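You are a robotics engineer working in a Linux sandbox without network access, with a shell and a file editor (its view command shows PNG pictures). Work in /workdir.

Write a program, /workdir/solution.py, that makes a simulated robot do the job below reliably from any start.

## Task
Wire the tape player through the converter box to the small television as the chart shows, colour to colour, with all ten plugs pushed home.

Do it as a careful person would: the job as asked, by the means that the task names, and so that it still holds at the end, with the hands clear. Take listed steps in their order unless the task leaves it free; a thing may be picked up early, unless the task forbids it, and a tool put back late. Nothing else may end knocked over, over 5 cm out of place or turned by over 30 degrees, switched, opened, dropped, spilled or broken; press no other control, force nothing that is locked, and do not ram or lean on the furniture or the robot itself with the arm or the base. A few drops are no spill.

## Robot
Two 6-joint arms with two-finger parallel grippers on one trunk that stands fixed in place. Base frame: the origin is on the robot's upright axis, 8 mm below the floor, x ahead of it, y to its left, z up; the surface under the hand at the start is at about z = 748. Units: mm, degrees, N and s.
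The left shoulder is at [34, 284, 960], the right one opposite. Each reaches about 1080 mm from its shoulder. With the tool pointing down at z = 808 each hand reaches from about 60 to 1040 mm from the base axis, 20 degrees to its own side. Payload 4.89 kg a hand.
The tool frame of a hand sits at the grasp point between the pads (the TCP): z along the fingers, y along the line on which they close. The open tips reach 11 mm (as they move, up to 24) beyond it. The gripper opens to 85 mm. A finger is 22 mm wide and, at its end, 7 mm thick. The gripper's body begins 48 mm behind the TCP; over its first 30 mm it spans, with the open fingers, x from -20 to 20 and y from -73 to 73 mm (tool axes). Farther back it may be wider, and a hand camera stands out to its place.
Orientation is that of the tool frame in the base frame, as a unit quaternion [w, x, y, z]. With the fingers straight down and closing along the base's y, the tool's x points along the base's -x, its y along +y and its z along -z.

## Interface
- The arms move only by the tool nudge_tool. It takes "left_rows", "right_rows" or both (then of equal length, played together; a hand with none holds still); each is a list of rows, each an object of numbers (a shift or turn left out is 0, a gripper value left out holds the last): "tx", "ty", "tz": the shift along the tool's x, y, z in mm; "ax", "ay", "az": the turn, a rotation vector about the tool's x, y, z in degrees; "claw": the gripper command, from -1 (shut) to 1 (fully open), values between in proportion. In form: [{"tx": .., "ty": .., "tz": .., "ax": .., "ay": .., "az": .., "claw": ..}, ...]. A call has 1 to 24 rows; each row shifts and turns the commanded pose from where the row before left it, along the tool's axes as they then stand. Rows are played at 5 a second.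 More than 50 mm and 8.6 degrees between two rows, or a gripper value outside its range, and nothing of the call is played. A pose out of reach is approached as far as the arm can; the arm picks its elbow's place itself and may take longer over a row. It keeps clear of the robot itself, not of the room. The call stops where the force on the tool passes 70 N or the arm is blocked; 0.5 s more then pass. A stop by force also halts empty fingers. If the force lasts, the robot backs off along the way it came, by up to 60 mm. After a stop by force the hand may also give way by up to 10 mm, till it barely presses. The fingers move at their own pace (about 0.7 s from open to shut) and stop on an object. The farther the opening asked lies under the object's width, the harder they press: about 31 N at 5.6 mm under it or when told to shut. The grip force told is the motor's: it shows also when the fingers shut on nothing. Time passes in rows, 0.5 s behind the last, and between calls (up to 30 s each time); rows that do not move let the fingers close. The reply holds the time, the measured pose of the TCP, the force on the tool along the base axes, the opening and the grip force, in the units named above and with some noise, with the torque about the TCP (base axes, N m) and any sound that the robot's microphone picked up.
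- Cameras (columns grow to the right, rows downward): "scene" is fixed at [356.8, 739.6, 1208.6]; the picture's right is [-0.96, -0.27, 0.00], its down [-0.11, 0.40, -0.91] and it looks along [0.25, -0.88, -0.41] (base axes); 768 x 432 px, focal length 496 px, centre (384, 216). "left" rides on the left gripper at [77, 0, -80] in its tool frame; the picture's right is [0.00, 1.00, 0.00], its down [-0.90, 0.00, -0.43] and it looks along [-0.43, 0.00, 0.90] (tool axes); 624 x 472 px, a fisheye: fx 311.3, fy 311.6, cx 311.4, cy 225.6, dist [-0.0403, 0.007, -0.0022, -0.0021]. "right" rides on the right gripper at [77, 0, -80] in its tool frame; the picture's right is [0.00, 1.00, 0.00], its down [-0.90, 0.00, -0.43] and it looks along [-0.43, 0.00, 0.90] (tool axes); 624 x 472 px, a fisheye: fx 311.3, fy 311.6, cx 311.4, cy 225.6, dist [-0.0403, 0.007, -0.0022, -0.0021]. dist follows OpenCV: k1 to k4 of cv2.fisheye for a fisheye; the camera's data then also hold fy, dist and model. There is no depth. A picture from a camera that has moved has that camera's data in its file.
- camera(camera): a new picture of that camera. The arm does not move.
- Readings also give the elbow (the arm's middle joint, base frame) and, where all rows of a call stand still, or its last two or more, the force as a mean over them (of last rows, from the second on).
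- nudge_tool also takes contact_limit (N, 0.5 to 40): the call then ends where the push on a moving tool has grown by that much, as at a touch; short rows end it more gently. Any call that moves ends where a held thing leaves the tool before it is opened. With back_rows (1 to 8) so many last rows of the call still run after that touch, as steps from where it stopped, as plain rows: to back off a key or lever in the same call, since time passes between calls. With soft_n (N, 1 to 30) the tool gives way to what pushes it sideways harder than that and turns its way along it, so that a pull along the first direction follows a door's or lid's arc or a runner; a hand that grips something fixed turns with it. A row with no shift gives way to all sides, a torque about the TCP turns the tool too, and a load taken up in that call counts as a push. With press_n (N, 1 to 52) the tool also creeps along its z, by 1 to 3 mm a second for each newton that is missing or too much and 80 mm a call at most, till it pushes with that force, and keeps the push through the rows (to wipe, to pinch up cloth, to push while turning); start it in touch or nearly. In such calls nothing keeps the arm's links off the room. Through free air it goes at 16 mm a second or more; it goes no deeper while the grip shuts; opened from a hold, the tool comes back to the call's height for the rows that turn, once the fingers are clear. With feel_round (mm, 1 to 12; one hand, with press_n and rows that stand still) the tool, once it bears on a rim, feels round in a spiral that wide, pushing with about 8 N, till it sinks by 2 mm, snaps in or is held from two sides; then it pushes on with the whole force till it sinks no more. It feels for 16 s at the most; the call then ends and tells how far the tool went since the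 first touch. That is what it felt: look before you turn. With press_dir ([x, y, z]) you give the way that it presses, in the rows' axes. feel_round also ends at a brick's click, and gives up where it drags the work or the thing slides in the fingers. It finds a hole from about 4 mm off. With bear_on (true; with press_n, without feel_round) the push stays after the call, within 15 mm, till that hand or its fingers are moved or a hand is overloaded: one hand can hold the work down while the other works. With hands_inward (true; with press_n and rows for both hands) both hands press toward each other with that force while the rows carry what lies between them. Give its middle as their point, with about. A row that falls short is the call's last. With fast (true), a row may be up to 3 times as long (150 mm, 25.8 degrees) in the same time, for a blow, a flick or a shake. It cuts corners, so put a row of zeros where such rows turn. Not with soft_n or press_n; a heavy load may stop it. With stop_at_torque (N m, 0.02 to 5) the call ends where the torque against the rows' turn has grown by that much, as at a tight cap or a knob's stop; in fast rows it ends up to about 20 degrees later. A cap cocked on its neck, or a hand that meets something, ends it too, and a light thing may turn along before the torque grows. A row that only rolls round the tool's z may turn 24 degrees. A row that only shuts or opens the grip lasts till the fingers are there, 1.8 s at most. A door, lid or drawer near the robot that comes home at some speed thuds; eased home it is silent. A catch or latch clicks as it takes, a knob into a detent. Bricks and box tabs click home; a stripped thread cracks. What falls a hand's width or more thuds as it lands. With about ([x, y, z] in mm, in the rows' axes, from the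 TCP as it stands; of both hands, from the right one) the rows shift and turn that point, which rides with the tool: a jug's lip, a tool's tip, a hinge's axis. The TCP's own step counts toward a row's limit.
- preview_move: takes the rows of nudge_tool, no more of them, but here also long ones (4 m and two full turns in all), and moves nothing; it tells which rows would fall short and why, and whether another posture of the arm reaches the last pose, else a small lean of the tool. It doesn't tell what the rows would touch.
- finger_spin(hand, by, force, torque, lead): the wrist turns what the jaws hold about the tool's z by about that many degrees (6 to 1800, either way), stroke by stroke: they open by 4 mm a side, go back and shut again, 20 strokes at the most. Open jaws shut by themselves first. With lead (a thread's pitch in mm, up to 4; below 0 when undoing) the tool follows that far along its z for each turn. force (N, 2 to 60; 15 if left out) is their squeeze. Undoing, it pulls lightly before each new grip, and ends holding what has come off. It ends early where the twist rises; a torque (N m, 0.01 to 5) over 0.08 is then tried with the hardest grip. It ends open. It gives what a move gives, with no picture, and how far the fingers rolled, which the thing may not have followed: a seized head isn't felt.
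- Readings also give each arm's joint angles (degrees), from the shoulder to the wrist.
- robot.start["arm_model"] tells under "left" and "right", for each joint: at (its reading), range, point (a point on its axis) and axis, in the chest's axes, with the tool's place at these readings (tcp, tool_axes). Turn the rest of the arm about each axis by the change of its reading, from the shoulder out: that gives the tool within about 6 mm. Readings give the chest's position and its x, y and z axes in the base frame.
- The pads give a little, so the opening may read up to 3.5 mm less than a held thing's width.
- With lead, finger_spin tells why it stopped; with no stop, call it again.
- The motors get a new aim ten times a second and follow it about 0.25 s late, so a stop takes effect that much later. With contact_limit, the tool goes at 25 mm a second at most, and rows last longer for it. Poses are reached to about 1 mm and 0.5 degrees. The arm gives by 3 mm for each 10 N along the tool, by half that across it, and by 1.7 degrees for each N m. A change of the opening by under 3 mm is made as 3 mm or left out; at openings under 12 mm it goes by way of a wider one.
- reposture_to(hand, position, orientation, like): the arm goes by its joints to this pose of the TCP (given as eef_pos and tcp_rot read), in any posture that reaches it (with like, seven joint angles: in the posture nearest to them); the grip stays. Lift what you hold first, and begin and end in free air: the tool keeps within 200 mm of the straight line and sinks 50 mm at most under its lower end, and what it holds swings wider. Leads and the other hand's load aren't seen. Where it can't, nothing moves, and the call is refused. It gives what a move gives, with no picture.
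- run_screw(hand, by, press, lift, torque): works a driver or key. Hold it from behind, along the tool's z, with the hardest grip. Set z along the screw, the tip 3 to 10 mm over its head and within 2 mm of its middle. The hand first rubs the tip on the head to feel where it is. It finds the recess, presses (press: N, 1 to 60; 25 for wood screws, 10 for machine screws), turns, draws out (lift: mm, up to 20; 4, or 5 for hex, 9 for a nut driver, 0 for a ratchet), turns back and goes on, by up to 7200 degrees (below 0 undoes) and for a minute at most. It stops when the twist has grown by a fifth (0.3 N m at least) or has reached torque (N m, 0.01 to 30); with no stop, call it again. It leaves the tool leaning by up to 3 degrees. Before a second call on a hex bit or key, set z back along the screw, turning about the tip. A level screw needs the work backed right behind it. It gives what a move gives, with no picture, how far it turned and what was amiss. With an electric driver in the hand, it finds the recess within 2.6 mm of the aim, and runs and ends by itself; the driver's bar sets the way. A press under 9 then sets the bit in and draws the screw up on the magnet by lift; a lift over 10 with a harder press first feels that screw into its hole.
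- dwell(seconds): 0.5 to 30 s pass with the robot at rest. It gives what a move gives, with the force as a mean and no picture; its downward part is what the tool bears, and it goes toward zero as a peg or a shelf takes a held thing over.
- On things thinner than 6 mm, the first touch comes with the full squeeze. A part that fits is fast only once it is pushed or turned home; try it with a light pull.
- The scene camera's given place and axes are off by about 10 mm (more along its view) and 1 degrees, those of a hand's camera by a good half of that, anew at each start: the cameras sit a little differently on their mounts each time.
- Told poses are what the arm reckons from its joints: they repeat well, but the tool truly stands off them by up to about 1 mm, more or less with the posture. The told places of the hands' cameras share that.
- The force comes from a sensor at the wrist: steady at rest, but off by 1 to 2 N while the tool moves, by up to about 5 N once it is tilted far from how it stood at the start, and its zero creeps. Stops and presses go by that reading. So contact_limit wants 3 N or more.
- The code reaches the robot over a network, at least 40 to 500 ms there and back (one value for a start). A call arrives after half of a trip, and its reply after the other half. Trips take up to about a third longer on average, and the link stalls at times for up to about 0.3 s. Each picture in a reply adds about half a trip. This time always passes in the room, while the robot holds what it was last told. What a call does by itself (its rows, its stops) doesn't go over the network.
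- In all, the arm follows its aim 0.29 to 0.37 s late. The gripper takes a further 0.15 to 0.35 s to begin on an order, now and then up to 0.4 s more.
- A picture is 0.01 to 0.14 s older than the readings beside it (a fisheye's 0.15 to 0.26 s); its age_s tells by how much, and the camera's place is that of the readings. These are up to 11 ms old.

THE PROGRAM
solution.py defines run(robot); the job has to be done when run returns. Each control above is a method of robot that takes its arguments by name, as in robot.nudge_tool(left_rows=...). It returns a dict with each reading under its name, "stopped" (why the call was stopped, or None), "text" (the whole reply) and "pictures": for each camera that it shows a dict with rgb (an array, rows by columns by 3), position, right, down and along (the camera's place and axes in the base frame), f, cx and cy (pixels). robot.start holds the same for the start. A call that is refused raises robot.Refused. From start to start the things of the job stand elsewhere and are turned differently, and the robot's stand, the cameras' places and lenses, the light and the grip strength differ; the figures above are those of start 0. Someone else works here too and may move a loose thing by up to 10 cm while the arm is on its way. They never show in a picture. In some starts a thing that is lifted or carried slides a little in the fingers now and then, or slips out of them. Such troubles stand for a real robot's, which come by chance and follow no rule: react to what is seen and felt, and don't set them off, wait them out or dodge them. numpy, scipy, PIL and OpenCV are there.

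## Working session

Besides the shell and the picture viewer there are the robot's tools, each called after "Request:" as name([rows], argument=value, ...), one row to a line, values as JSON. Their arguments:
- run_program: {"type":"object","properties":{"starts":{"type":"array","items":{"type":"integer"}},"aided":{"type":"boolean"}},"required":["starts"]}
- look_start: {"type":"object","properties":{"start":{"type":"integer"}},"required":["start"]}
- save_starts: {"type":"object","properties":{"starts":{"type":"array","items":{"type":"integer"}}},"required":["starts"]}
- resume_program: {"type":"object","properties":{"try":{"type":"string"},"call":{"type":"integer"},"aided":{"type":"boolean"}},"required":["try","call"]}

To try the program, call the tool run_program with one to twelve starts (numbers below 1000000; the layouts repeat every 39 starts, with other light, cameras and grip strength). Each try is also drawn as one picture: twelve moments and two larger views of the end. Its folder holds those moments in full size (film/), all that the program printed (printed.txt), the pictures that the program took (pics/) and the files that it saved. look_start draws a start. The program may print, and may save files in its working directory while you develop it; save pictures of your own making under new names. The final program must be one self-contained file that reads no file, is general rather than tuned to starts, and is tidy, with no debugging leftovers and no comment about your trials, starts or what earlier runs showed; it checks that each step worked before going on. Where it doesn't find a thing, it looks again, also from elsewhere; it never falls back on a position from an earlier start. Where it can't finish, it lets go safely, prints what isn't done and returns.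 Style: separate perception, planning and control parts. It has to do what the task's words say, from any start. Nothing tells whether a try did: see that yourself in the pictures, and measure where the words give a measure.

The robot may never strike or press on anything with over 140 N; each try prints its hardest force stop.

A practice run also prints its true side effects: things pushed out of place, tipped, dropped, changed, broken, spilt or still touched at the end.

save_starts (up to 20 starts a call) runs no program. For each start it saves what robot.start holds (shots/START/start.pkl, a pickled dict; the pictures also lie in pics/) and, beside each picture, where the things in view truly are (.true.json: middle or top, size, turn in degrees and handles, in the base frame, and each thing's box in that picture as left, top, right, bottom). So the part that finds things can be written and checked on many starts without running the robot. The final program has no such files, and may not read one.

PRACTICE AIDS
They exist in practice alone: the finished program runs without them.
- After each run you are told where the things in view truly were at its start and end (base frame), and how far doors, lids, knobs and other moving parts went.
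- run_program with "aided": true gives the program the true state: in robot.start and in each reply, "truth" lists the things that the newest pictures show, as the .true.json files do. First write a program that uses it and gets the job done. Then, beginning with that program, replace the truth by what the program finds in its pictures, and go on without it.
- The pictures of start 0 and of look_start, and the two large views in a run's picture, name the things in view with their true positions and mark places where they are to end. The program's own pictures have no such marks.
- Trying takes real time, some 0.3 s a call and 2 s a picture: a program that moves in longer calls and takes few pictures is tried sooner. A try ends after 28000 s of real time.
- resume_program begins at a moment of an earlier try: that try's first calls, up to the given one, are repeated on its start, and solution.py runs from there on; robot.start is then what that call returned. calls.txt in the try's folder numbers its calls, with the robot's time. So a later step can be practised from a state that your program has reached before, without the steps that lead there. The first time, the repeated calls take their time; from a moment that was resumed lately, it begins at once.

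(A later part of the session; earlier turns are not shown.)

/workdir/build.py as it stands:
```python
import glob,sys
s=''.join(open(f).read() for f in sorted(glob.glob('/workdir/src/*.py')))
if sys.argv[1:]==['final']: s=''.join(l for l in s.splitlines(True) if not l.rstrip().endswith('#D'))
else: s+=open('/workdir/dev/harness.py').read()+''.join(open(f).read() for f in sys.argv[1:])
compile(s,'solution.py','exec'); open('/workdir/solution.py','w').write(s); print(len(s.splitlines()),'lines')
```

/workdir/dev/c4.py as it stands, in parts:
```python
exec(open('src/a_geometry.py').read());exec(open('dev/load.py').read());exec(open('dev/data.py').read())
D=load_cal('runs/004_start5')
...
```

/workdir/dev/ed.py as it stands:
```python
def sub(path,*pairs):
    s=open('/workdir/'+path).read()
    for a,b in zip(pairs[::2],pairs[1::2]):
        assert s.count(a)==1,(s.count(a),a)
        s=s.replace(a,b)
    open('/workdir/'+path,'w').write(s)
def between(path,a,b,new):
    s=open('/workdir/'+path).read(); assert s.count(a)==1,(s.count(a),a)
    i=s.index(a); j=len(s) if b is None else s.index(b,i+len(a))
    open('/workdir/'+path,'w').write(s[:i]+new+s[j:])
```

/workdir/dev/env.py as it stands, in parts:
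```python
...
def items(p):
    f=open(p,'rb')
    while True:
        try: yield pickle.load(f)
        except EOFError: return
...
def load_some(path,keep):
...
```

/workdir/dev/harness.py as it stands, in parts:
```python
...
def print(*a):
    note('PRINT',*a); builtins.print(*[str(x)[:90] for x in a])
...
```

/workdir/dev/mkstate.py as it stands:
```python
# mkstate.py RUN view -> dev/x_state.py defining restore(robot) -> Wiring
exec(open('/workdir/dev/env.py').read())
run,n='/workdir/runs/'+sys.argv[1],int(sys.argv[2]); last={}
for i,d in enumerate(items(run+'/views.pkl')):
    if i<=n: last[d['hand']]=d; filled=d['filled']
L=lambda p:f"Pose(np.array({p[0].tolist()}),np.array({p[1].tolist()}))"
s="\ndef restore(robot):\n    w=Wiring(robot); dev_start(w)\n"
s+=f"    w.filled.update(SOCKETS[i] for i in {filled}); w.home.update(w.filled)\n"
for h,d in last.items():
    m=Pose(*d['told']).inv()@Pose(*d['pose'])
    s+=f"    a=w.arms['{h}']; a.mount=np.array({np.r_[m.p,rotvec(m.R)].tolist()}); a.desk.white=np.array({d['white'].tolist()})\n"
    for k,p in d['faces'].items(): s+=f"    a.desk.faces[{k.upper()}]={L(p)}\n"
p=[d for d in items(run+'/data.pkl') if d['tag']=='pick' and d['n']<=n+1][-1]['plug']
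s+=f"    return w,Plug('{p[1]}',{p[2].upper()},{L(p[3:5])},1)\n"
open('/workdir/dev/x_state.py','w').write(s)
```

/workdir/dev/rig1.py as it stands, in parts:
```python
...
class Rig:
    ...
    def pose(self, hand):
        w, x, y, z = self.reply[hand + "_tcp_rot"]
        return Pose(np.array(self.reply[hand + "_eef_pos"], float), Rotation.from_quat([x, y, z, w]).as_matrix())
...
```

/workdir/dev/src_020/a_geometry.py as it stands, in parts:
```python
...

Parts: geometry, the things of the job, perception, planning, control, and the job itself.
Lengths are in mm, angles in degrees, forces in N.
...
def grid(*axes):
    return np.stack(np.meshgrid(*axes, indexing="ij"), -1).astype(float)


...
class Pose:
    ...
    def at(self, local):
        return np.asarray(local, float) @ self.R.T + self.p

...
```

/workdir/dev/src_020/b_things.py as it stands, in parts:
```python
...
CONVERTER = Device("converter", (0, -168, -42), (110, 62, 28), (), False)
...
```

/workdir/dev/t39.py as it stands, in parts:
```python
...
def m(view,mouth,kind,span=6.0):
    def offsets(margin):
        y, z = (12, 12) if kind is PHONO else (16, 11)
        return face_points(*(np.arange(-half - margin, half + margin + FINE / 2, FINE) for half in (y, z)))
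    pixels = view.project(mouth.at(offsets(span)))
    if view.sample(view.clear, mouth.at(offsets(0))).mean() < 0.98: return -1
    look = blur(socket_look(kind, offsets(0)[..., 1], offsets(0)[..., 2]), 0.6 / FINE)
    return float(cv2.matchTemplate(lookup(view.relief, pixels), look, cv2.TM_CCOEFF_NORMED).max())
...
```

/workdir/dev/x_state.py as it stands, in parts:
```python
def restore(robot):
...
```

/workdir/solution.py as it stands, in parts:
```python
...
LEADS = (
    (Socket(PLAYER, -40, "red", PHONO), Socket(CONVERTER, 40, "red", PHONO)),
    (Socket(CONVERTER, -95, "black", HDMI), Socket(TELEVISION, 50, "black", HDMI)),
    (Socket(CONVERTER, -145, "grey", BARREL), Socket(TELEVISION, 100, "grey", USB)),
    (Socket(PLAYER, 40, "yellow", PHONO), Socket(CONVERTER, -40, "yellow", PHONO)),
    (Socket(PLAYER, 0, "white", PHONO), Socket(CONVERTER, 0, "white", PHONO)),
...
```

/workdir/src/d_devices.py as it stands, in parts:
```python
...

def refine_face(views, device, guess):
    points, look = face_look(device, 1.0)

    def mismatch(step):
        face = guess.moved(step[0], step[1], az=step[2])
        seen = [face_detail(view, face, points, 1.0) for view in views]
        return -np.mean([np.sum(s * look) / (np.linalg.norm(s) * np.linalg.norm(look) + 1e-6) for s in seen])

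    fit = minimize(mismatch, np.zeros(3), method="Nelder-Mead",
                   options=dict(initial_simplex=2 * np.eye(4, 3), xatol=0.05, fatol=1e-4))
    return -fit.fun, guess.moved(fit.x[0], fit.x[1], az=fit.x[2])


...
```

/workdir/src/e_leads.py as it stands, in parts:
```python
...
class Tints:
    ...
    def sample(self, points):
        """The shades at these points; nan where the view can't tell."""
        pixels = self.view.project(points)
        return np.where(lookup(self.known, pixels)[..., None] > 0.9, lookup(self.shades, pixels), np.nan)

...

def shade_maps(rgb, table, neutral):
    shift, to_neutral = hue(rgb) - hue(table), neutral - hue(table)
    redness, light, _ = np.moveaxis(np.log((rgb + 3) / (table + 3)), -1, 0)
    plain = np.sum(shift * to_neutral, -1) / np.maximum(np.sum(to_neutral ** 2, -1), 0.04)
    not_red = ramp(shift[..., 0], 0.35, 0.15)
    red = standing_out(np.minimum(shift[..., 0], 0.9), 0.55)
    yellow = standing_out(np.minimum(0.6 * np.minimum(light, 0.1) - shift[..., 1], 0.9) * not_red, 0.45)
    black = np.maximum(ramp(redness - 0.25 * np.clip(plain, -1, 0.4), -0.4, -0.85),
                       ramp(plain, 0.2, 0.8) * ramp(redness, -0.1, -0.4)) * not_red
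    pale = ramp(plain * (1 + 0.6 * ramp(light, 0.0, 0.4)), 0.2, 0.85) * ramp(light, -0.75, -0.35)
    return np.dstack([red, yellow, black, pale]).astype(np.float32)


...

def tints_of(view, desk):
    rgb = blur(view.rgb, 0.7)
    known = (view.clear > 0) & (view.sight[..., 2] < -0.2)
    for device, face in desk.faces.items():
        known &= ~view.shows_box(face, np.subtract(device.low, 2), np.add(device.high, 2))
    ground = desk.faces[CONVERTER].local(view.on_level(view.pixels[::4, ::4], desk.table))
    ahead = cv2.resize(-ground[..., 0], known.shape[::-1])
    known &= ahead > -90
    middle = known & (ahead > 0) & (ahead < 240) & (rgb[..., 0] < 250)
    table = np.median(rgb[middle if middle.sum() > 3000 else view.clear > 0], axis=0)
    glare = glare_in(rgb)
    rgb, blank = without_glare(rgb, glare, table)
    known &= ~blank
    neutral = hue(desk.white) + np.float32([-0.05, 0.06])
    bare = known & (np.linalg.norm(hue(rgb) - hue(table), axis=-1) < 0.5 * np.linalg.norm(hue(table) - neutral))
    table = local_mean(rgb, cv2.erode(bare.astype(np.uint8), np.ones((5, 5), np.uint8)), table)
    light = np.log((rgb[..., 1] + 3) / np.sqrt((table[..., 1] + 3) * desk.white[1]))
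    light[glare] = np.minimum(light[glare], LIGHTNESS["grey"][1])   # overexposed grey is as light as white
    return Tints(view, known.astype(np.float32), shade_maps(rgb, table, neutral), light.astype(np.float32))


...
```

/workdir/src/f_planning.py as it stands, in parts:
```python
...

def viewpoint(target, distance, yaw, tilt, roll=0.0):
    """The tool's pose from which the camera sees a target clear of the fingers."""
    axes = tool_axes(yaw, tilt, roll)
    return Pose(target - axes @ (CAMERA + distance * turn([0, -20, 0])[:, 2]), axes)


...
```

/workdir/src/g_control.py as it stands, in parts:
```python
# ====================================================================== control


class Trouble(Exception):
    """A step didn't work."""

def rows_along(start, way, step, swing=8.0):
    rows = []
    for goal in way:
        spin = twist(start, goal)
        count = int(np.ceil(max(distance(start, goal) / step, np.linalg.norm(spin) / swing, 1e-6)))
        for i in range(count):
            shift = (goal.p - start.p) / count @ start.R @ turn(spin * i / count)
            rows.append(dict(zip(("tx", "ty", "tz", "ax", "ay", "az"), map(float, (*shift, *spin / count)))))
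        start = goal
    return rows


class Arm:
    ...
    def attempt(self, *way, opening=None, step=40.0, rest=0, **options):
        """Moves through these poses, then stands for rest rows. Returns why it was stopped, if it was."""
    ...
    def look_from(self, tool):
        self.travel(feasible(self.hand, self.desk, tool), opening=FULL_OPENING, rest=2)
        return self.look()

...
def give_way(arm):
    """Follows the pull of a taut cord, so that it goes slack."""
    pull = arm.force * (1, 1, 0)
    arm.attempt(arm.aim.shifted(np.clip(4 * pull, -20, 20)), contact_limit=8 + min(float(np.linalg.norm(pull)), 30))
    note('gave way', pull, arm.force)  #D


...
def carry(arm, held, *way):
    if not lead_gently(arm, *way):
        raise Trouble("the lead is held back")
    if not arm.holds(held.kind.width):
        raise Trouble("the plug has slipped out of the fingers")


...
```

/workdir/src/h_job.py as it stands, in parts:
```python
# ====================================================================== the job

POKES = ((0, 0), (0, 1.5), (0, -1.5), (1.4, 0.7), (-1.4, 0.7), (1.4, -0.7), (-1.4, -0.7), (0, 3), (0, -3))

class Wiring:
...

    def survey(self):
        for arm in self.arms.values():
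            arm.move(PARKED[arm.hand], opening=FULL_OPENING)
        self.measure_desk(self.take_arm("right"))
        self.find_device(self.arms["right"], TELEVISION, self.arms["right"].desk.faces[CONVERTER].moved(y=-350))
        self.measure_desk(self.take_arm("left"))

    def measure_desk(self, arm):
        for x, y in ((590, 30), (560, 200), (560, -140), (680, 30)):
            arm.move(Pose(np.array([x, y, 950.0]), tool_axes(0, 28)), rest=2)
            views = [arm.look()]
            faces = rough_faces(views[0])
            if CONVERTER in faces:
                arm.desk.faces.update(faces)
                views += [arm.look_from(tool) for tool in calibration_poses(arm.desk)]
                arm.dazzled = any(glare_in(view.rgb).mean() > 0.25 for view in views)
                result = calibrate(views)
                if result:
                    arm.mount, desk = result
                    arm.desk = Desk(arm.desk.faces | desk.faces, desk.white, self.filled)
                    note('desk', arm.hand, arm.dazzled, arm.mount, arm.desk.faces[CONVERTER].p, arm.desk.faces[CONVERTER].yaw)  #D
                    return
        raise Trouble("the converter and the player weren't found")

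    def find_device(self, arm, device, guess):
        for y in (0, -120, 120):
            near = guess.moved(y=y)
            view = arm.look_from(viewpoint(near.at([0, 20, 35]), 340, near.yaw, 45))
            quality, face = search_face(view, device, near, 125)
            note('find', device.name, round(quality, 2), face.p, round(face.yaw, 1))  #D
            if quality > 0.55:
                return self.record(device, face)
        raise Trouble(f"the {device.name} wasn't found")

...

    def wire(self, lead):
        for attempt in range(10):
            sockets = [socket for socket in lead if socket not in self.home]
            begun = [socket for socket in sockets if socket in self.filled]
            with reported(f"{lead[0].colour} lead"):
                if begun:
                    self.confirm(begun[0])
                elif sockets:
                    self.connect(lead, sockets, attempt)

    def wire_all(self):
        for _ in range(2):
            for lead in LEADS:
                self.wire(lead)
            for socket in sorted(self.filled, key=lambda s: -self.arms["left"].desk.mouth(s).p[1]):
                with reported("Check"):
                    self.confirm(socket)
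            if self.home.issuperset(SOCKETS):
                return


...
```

```bash
cd /workdir; for f in $(grep -l "left the tool" runs/0{14,15,16,20,24}_*/log.txt); do echo $f; grep -v "  cmd\|SHORT\|calm" $f | grep -B1 -A2 "left the tool" | cut -c1-150; done; W=150 dev/lg 024_start159 | grep -B6 "PRINT yellow" | grep -v "across\|seat margin\|calm\|SHORT\|overview\|mouth"; W=150 dev/lg 024_start187 | grep -B12 "PRINT white" | grep -v "across\|calm\|overview\|mouth"
```

```text
runs/015_start42/log.txt
[389s v62] gripped 20.8 [-0.25  0.01 -0.47]
[394s v62]   STOP stopped in row 2 (right hand): the held thing left the tool; the commanded pose is now the measured one [-0.1 -0.7 -0.9]
[399s v62] PRINT black lead: the plug has slipped out of the fingers
[410s v65] overview ['hdmi [754 -40 745] y51 p-1 s0.92 err[-0.9 -1.3 -2.5] 1 5']
runs/016_start20/log.txt
[466s v88] lift back 0 0
[474s v88]   STOP stopped in row 3 (right hand): the held thing left the tool; the commanded pose is now the measured one [ 0.  -1.6  0. ]
[474s v88]   HEARD thud
[482s v88] PRINT grey lead: the plug has slipped out of the fingers
runs/024_start159/log.txt
[750s v127] lift back 0 248
[756s v127]   STOP stopped in row 1 (left hand): the held thing left the tool; the commanded pose is now the measured one [-0.6  1.7  0.1]
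[762s v127] PRINT yellow lead: the plug has slipped out of the fingers
[764s v128] overview ['phono [805 115 752] y-5 p0 s0.90 err[ 0.7  1.2 -0.1] 1 0', 'phono [849 103 752] y34 p0 s0.88 err[-2.2  1.3 -1.3] 1 2']
runs/024_start167/log.txt
[553s v81] confirm grey plug in the converter empty False 0.97 [-2.6  0.4 -2.1] barrel [ 815 -134  773] y-4 p0 s0.00 err[3.9 0.6 2.1] 0 -4
[567s v81]   STOP stopped in row 1 (right hand): the held thing left the tool; the commanded pose is now the measured one [ 0.2  0.6 -0.7]
[578s v81]   HEARD snap
[580s v82] push behind home 11.7 0.0 barrel [ 815 -134  773] y-4 p0 s0.00 err[-0.2  0.3  1.3] 1 -2
runs/024_start190/log.txt
[515s v92] across [0. 0. 0. 0.]
[527s v92]   STOP stopped in row 1 (right hand): the held thing left the tool; the commanded pose is now the measured one [-0.1  0.9 -1.1]
[535s v93] push 0 0 missed 20.7 TRUE [-33.5  -7.8 -33.2] pitch -12 nose [-34.1  -7.8 -38.6]
[546s v93] PRINT grey lead: the plug has slipped out of the fingers
[625s v101] close ['phono [873 65 754] y-2 p-6 s0.94 err[-0.4 0.4 0.3] -0 -1']
[625s v101] grasp None cord 29 tries 1
[625s v101] HAUL open 20.0 snags 0 cost 6 tilt 3 entry [10. 17.32 0.] [-36.14 0.96 -7.39] by [-93.5 -62.39 0.] [0.14 0. 2.64]
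[638s v102] landed [-0.25 -0.07 -0.81]
[640s v103] gripped 0.0 [-0.05 -0.17 -0.82]
[647s v103] PRINT yellow lead: the fingers shut to 0 mm instead of 4 mm
--
[656s v106] ===== yellow plug in the converter left
[673s v112] close ['phono [802 113 753] y-10 p2 s0.95 err[0. 0.1 1.] 1 2', 'phono [873 70 753] y4 p-1 s0.93 err[-0.2 0.6 -0.1] 0 -0']
[673s v112] grasp open 28 snags 0 cost 19 tilt 25 entry [0. 20. 0.] cord 29 tries 2
[687s v113] landed [-0.33 -1.1 -1.45]
[689s v114] gripped 3.7 [0.25 -2.88 -4.35]
[697s v114] PRINT yellow lead: the fingers shut to 4 mm instead of 12 mm
--
[734s v125] close ['phono [878 70 753] y15 p1 s0.94 err[-1.6 -0.1 1.4] 1 1']
[734s v125] grasp open 22 snags 3 cost 34 tilt 33 entry [-6. 10.39 0.] cord 29 tries 3
[748s v126] landed [-0.28 0.11 -0.57]
[750s v127] gripped 12.1 [-0.11 -0.13 -0.8]
[750s v127] lift back 0 248
[756s v127] STOP stopped in row 1 (left hand): the held thing left the tool; the commanded pose is now the measured one [-0.6 1.7 0.1]
[762s v127] PRINT yellow lead: the plug has slipped out of the fingers
[780s v117] push 0 0 home 13.3 TRUE [0.7 -0.8 0.1] pitch 1 nose [0.7 -0.9 0.6]
[798s v120] ===== white plug in the converter left
[815s v126] close ['phono [606 327 754] y36 p0 s0.90 err[-0.7 0.4 0.6] -0 0']
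[815s v126] grasp open 28 snags 27 cost 40 tilt 20 entry [-6. 10.39 0.] cord 29 tries 1
[831s v127] landed [0.19 -0.23 -0.68]
[833s v128] gripped 12.4 [-0.75 -0.6 -2.25]
[833s v128] lift back 15 225
[850s v130] held 0.52 nose [9.8 0.5 2.9] TRUE [20.6 1.9 2.6] pitch -15 nose [19.6 3.6 -5.]
[850s v130] seat margin 13.191729544825066
[869s v130] PRINT white lead: the fingers don't hold the plug as they should
```

```bash
cd /workdir; cat > /tmp/e5.py <<'EOF'
exec(open('/workdir/dev/ed.py').read())
between('src/g_control.py','def lead_gently(','def carry(',
'''def lead_gently(arm, *way):
    """Moves through these poses unless a lead in the fingers is held back. Returns whether it got there."""
    for goal in way:
        stops = 0
        while stopped := arm.attempt(goal, contact_limit=7, rest=2 * (goal is way[-1])):
            if "left the tool" in stopped:
                raise Trouble("the lead has slipped out of the fingers")
            stops += 1
            if stops > 2 or np.linalg.norm(arm.force) > 4:
                give_way(arm)
                return False
    return True


''')
EOF
python /tmp/e5.py; python --version
cat > dev/t40.py <<'EOF'
exec(open('/workdir/dev/env.py').read())
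D=load_some('/workdir/runs/024_start157',lambda i,d:d['tag'] in('find_mouth','measure_desk','confirm') and i>17)
acc=0;ws=0
for i,d in D.items():
    if d['hand']!='left' and 0: continue
    v=d['view']; f=d['desk'].faces[CONVERTER]
best=[]
for i,d in D.items():
    v=d['view']; f=d['desk'].faces[CONVERTER]
    pts=f.at(grid([190],np.arange(90,-200,-.4),np.arange(200,-42,-.4))[0].transpose(1,0,2))
    c=v.sample(v.clear,pts); best.append((c.mean(),i,v.sample(v.rgb,pts)))
best.sort(key=lambda b:-b[0]); print([(round(b[0],2),b[1]) for b in best[:5]])
sc=cv2.imread('/workdir/start0/pics/000_scene.png')
a=cv2.imread('/workdir/start0/pics/000_left.png')
cv2.imwrite('/workdir/dev/m.png',np.hstack([b[2][...,::-1] for b in best[:2]]))
EOF
python dev/t40.py; ls runs | head -8; ls runs/001_start0 runs/001_start0/pics | head -30
```

```text
Python 3.13.15
[(np.float32(0.63), 163), (np.float32(0.63), 156), (np.float32(0.62), 54), (np.float32(0.6), 31), (np.float32(0.59), 91)]
003_start0
004_start0
004_start16
004_start19
004_start25
004_start26
004_start3
004_start31ls: cannot access 'runs/001_start0': No such file or directory
ls: cannot access 'runs/001_start0/pics': No such file or directory
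```

View /workdir/dev/m.png

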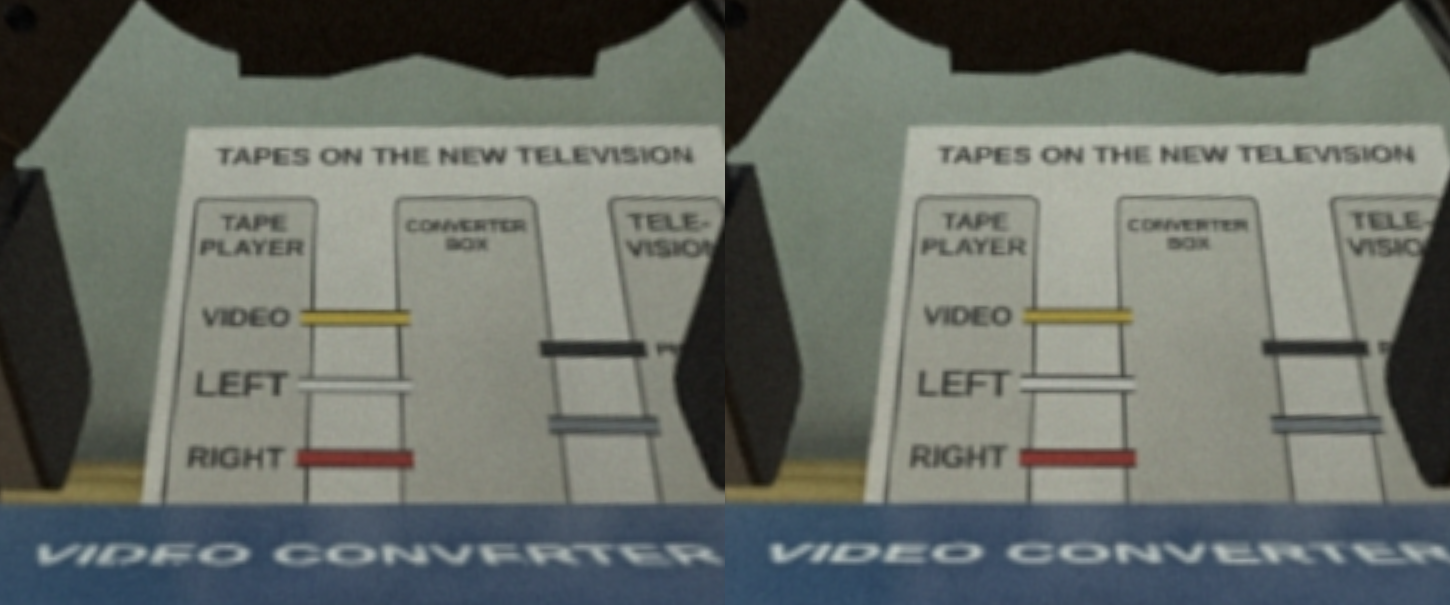

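```bash
cd /workdir; python dev/mkstate.py 024_start157 26; cat > dev/x_chart.py <<'EOF'
def run(robot):
    w,plug=restore(robot); arm=w.arms['left']; f=arm.desk.faces[CONVERTER]; ims=[]
    for d,t in ((260,25),(300,12)):
        v=arm.look_from(viewpoint(f.at([215,-53,-10]),d,f.yaw,t))
        ims.append(cv2.resize(v.rgb[::-1,::-1,::-1][90:330,130:490],None,fx=2,fy=2,interpolation=cv2.INTER_CUBIC))
    cv2.imwrite('chart.png',np.hstack(ims))
EOF
python build.py dev/x_state.py dev/x_chart.py; head -3 runs/024_start157/calls.txt
```

```text
1855 lines
1 2.7 s nudge_tool
2 4.8 s nudge_tool
3 8.7 s nudge_tool
```

Request:
resume_program(try="024_start157", call=2, aided=true)

```text
start 157: the program ran to its end; ended at 11 s after 4 calls; force stops 0; side effects: none; picture: runs/025_start157/film.png
truly, at the start (base frame, mm): white audio lead middle [544.0, 272.0, 745.0]; white audio plug middle [665.0, 328.0, 748.0], turned -89.0 degrees; white audio plug middle [667.0, 218.0, 748.0], turned -89.0 degrees; yellow video lead middle [548.0, 102.0, 745.0]; yellow video plug middle [653.0, 184.0, 748.0], turned -76.0 degrees; yellow video plug middle [679.0, 77.0, 748.0], turned -76.0 degrees; red audio lead middle [535.0, -64.0, 745.0]; red audio plug middle [635.0, 24.0, 748.0], turned -73.0 degrees; red audio plug middle [667.0, -81.0, 748.0], turned -73.0 degrees; black picture lead middle [550.0, -220.0, 745.0]; black picture plug middle [663.0, -152.0, 748.0], turned -84.0 degrees; black picture plug middle [675.0, -262.0, 748.0], turned -84.0 degrees; grey power lead middle [573.0, -444.0, 745.0]; grey power plug middle [660.0, -344.0, 748.0], turned -66.0 degrees; grey power plug middle [705.0, -445.0, 748.0], turned -66.0 degrees;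 small television middle [846.0, -354.0, 841.0], turned -89.0 degrees
truly, at the end (base frame, mm): white audio lead middle [544.0, 272.0, 745.0]; white audio plug middle [665.0, 328.0, 748.0], turned -89.0 degrees; white audio plug middle [667.0, 218.0, 748.0], turned -89.0 degrees; yellow video lead middle [548.0, 102.0, 745.0]; yellow video plug middle [653.0, 184.0, 748.0], turned -76.0 degrees; yellow video plug middle [679.0, 77.0, 748.0], turned -76.0 degrees; red audio lead middle [535.0, -64.0, 745.0]; red audio plug middle [635.0, 24.0, 748.0], turned -73.0 degrees; red audio plug middle [667.0, -81.0, 748.0], turned -73.0 degrees; black picture lead middle [550.0, -220.0, 745.0]; black picture plug middle [663.0, -152.0, 748.0], turned -84.0 degrees; black picture plug middle [675.0, -262.0, 748.0], turned -84.0 degrees; grey power lead middle [573.0, -444.0, 745.0]; grey power plug middle [660.0, -344.0, 748.0], turned -66.0 degrees; grey power plug middle [705.0, -445.0, 748.0], turned -66.0 degrees; wiring chart middle [1043.0, -115.0, 849.0], turned -90.0 degrees
```

View /workdir/runs/025_start157/chart.png

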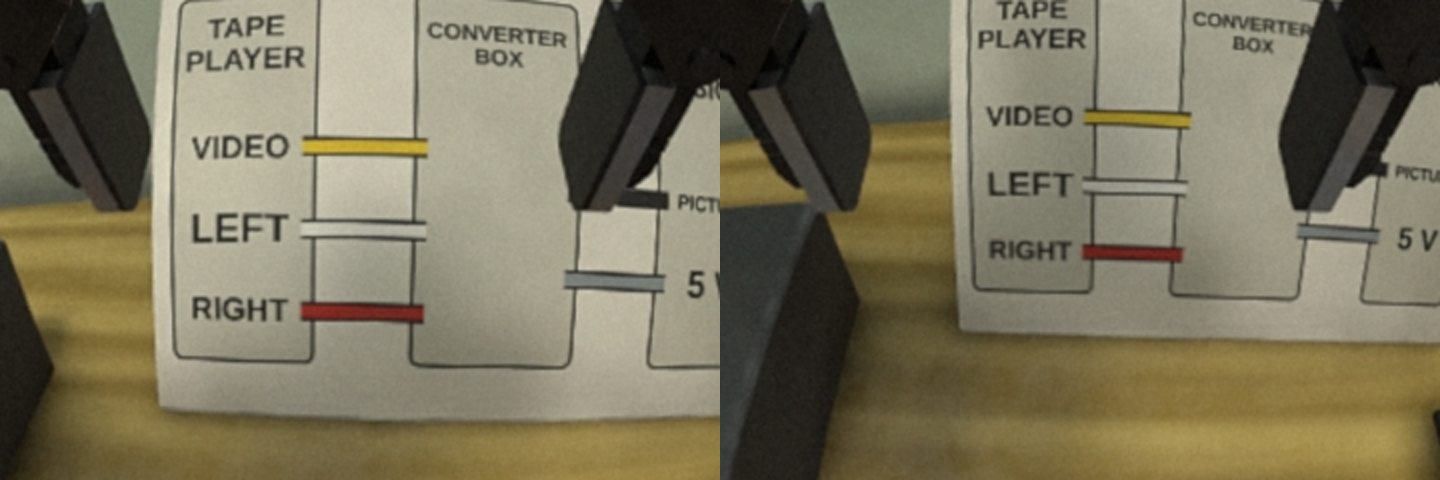

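```bash
cd /workdir; python build.py final; awk 'length>120{print FILENAME": "FNR": "length}' solution.py; grep -n "note(\|dev_\|#D\|truth\|open(" solution.py; python -m pyflakes solution.py 2>&1 | head; python - <<'EOF'
import ast,re,collections
s=open('/workdir/solution.py').read(); t=ast.parse(s)
words=collections.Counter(re.findall(r'[A-Za-z_]\w*',re.sub(r'"""[\s\S]*?"""|#.*','',s)))
for n in ast.walk(t):
    if isinstance(n,(ast.FunctionDef,ast.ClassDef)) and words[n.name]<2 and not n.name.startswith('__'): print('unused def',n.name)
    if isinstance(n,(ast.Import,ast.ImportFrom)):
        for a in n.names:
            if words[a.asname or a.name]<2: print('unused import',a.name)
    if isinstance(n,ast.FunctionDef):
        loads={x.id for x in ast.walk(n) if isinstance(x,ast.Name) and isinstance(x.ctx,ast.Load)}
        for x in ast.walk(n):
            if isinstance(x,ast.Name) and isinstance(x.ctx,ast.Store) and x.id not in loads and x.id!='_': print('unused var',n.name,x.id)
        for a in n.args.args:
            if a.arg not in loads and a.arg!='self': print('unused arg',n.name,a.arg)
        if not ast.get_docstring(n) and n.end_lineno-n.lineno>5: print('no doc',n.name,n.end_lineno-n.lineno)
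for n in t.body:
    if isinstance(n,ast.Assign) and words[n.targets[0].id]<2: print('unused const',n.targets[0].id)
top={n.name for n in t.body if isinstance(n,ast.FunctionDef)}
for n in ast.walk(t):
    if isinstance(n,ast.FunctionDef):
        sh={x.id for x in ast.walk(n) if isinstance(x,ast.Name) and isinstance(x.ctx,ast.Store)}|{a.arg for a in n.args.args}
        if sh&top: print('shadow',n.name,sh&top)
EOF
```

```text
1740 lines
python3.13: No module named pyflakes
no doc refine_face 10
no doc shade_maps 10
no doc tints_of 18
no doc rows_along 9
unused def run
no doc run 11
no doc rays 6
no doc cost 9
no doc merit 7
no doc __init__ 6
no doc look 6
no doc outcome 7
no doc __init__ 7
no doc measure_desk 14
no doc find_device 7
no doc wire 8
no doc wire_all 8
shadow viewpoint {'distance'}
```

```bash
cd /workdir; cat > /tmp/e6.py <<'EOF'
exec(open('/workdir/dev/ed.py').read())
def doc(path,head,text):
    ind=' '*(len(head)-len(head.lstrip())+4)
    sub(path,head+'\n',head+'\n'+ind+'"""'+text+'"""\n')
doc('src/d_devices.py','def refine_face(views, device, guess):',"The pose close to a guess in which a device's face matches the views best, and first its quality.")
sub('src/d_devices.py',"The pose close to a guess in which a device's face matches the views best, and first its quality.","The best match of a device's face very close to a guess: its quality and pose.")
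doc('src/e_leads.py','def shade_maps(rgb, table, neutral):',"How red, yellow, black and pale each pixel is, given the table's colour and the hue of grey.")
doc('src/e_leads.py','def tints_of(view, desk):',"Tells the leads in a view from the table, whose colour is taken from the view itself.")
doc('src/g_control.py','def rows_along(start, way, step, swing=8.0):',"Rows that take the tool through these poses, each shifting by at most step and turning by at most swing.")
doc('src/h_job.py','    def survey(self):',"Finds the three devices and calibrates both cameras.")
doc('src/h_job.py','    def measure_desk(self, arm):',"Looks for the converter and the player from place after place, and calibrates the camera on them.")
doc('src/h_job.py','    def find_device(self, arm, device, guess):',"Looks for a device where it is expected, then to either side.")
doc('src/h_job.py','    def wire(self, lead):',"Works on a lead until both its plugs are home or the attempts are used up.")
doc('src/h_job.py','    def wire_all(self):',"Wires every lead, checks every plug, and goes over what is still amiss.")
sub('src/h_job.py','        for _ in range(2):\n            for lead in LEADS','        for _ in range(ROUNDS):\n            for lead in LEADS',
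'for attempt in range(10):','for attempt in range(ATTEMPTS):',
'POKES = ((0, 0),','''ROUNDS = 3
ATTEMPTS = 10       # for each lead in a round
# Offsets (y, z) from a socket's mouth at which a plug is tried when it meets the rim.
POKES = ((0, 0),''',
'# ====================================================================== the job','# ====================================================================== control: the job')
sub('src/g_control.py','= control\n','= control: arms and skills\n')
sub('src/f_planning.py','def viewpoint(target, distance, yaw','def viewpoint(target, away, yaw','CAMERA + distance * turn','CAMERA + away * turn')
sub('src/a_geometry.py','Parts: geometry, the things of the job, perception, planning, control, and the job itself.',
'''The hand cameras find the sockets and the loose plugs. One hand pushes each plug in until it snaps,
while the other steadies a device that would slide. At the end every plug is looked at once more.

Parts: geometry, the things of the job, perception, planning and control.''')
EOF
python /tmp/e6.py; python build.py final; awk 'length>120{print FILENAME": "FNR": "length}' solution.py; sed -n '/= control: arms/,$p' solution.py | sed -n '105,200p'; cp solution.py dev/final_1.py
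```

```text
1755 lines
        return self.look()

    def tints_from(self, tools):
        return [tints_of(self.look_from(tool), self.desk) for tool in tools]


def take(arm, grasp, width):
    """Comes down around a thing and grips it."""
    above = drawn_back(grasp.tool, 60)
    arm.travel(above, opening=grasp.opening if grasp.entry is None else 0, rest=2)
    if grasp.entry is None:
        arm.place(drawn_back(grasp.tool, 20), step=15)
    else:
        over = drawn_back(grasp.tool, 16)
        arm.move(above.shifted(grasp.entry))
        arm.move(over.shifted(grasp.entry), over, contact_limit=8)
        arm.grip(grasp.opening)
    down = grasp.tool.shifted(arm.aim.p - arm.tool.p)
    if arm.attempt(down, contact_limit=8) and grasp.tool.local(arm.tool.p)[2] < -1.2:
        arm.grip(width + 5)     # takes a finger off a cord that lies beside the thing
        arm.attempt(down, contact_limit=6)
    if grasp.tool.local(arm.tool.p)[2] < -4:
        raise Trouble("the fingers came down on something")
    arm.grip(0)
    if not arm.holds(width):
        raise Trouble(f"the fingers shut to {arm.opening:.0f} mm instead of {width:.0f} mm")


def first_in_reach(arm, grasps):
    return next((g for g in grasps[:60:6] if arm.reaches(drawn_back(g.tool, 60), g.tool)), None)


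def give_way(arm):
    """Follows the pull of a taut cord, so that it goes slack."""
    pull = arm.force * (1, 1, 0)
    arm.attempt(arm.aim.shifted(np.clip(4 * pull, -20, 20)), contact_limit=8 + min(float(np.linalg.norm(pull)), 30))


def let_go(arm):
    """Opens the fingers a little and draws them up from between the leads."""
    if arm.opening < 30:
        arm.grip(min(arm.opening + 14, 33))
    for limit in (7, 7, 12, 20, 40):
        if not arm.attempt(*plan_release(arm.desk, arm.aim), contact_limit=limit):
            return
        give_way(arm)


def lead_gently(arm, *way):
    """Moves through these poses unless a lead in the fingers is held back. Returns whether it got there."""
    for goal in way:
        stops = 0
        while stopped := arm.attempt(goal, contact_limit=7, rest=2 * (goal is way[-1])):
            if "left the tool" in stopped:
                raise Trouble("the lead has slipped out of the fingers")
            stops += 1
            if stops > 2 or np.linalg.norm(arm.force) > 4:
                give_way(arm)
                return False
    return True


def carry(arm, held, *way):
    if not lead_gently(arm, *way):
        raise Trouble("the lead is held back")
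    if not arm.holds(held.kind.width):
        raise Trouble("the plug has slipped out of the fingers")


class Push:
    """A push of a plug at its socket. touch is the tool's pose with the plug's tip at the socket's mouth."""

    def __init__(self, arm, touch, mouth, kind):
        self.arm, self.touch, self.mouth, self.kind = arm, touch, mouth, kind
        self.inward, self.calm, self.snaps = mouth.R[:, 0], arm.force, arm.snaps
        self.trace = []     # depth and force after each step

    @property
    def depth(self):
        return (self.arm.tool.p - self.touch.p) @ self.inward

    @property
    def force(self):
        return (self.calm - self.arm.force) @ self.inward

    @property
    def stalled(self):
        return self.force > 13 and any(self.depth - d < 1 and self.force - f > 7 for d, f in self.trace)

    def advance(self):
        """A small step inward. A plug jams under a load from the side, so the tool gives way to such a load."""
        side = self.arm.force - self.calm + self.force * self.inward
        ahead = 0.3 if np.linalg.norm(side) > 3 else 2.5 if self.force < 8 else 1.4
        aside = 0.25 * side * ramp(np.linalg.norm(side), 0.5, 1.5)
        self.arm.attempt(self.arm.aim.shifted(ahead * self.inward + aside))
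        self.trace.append((self.depth, self.force))
```

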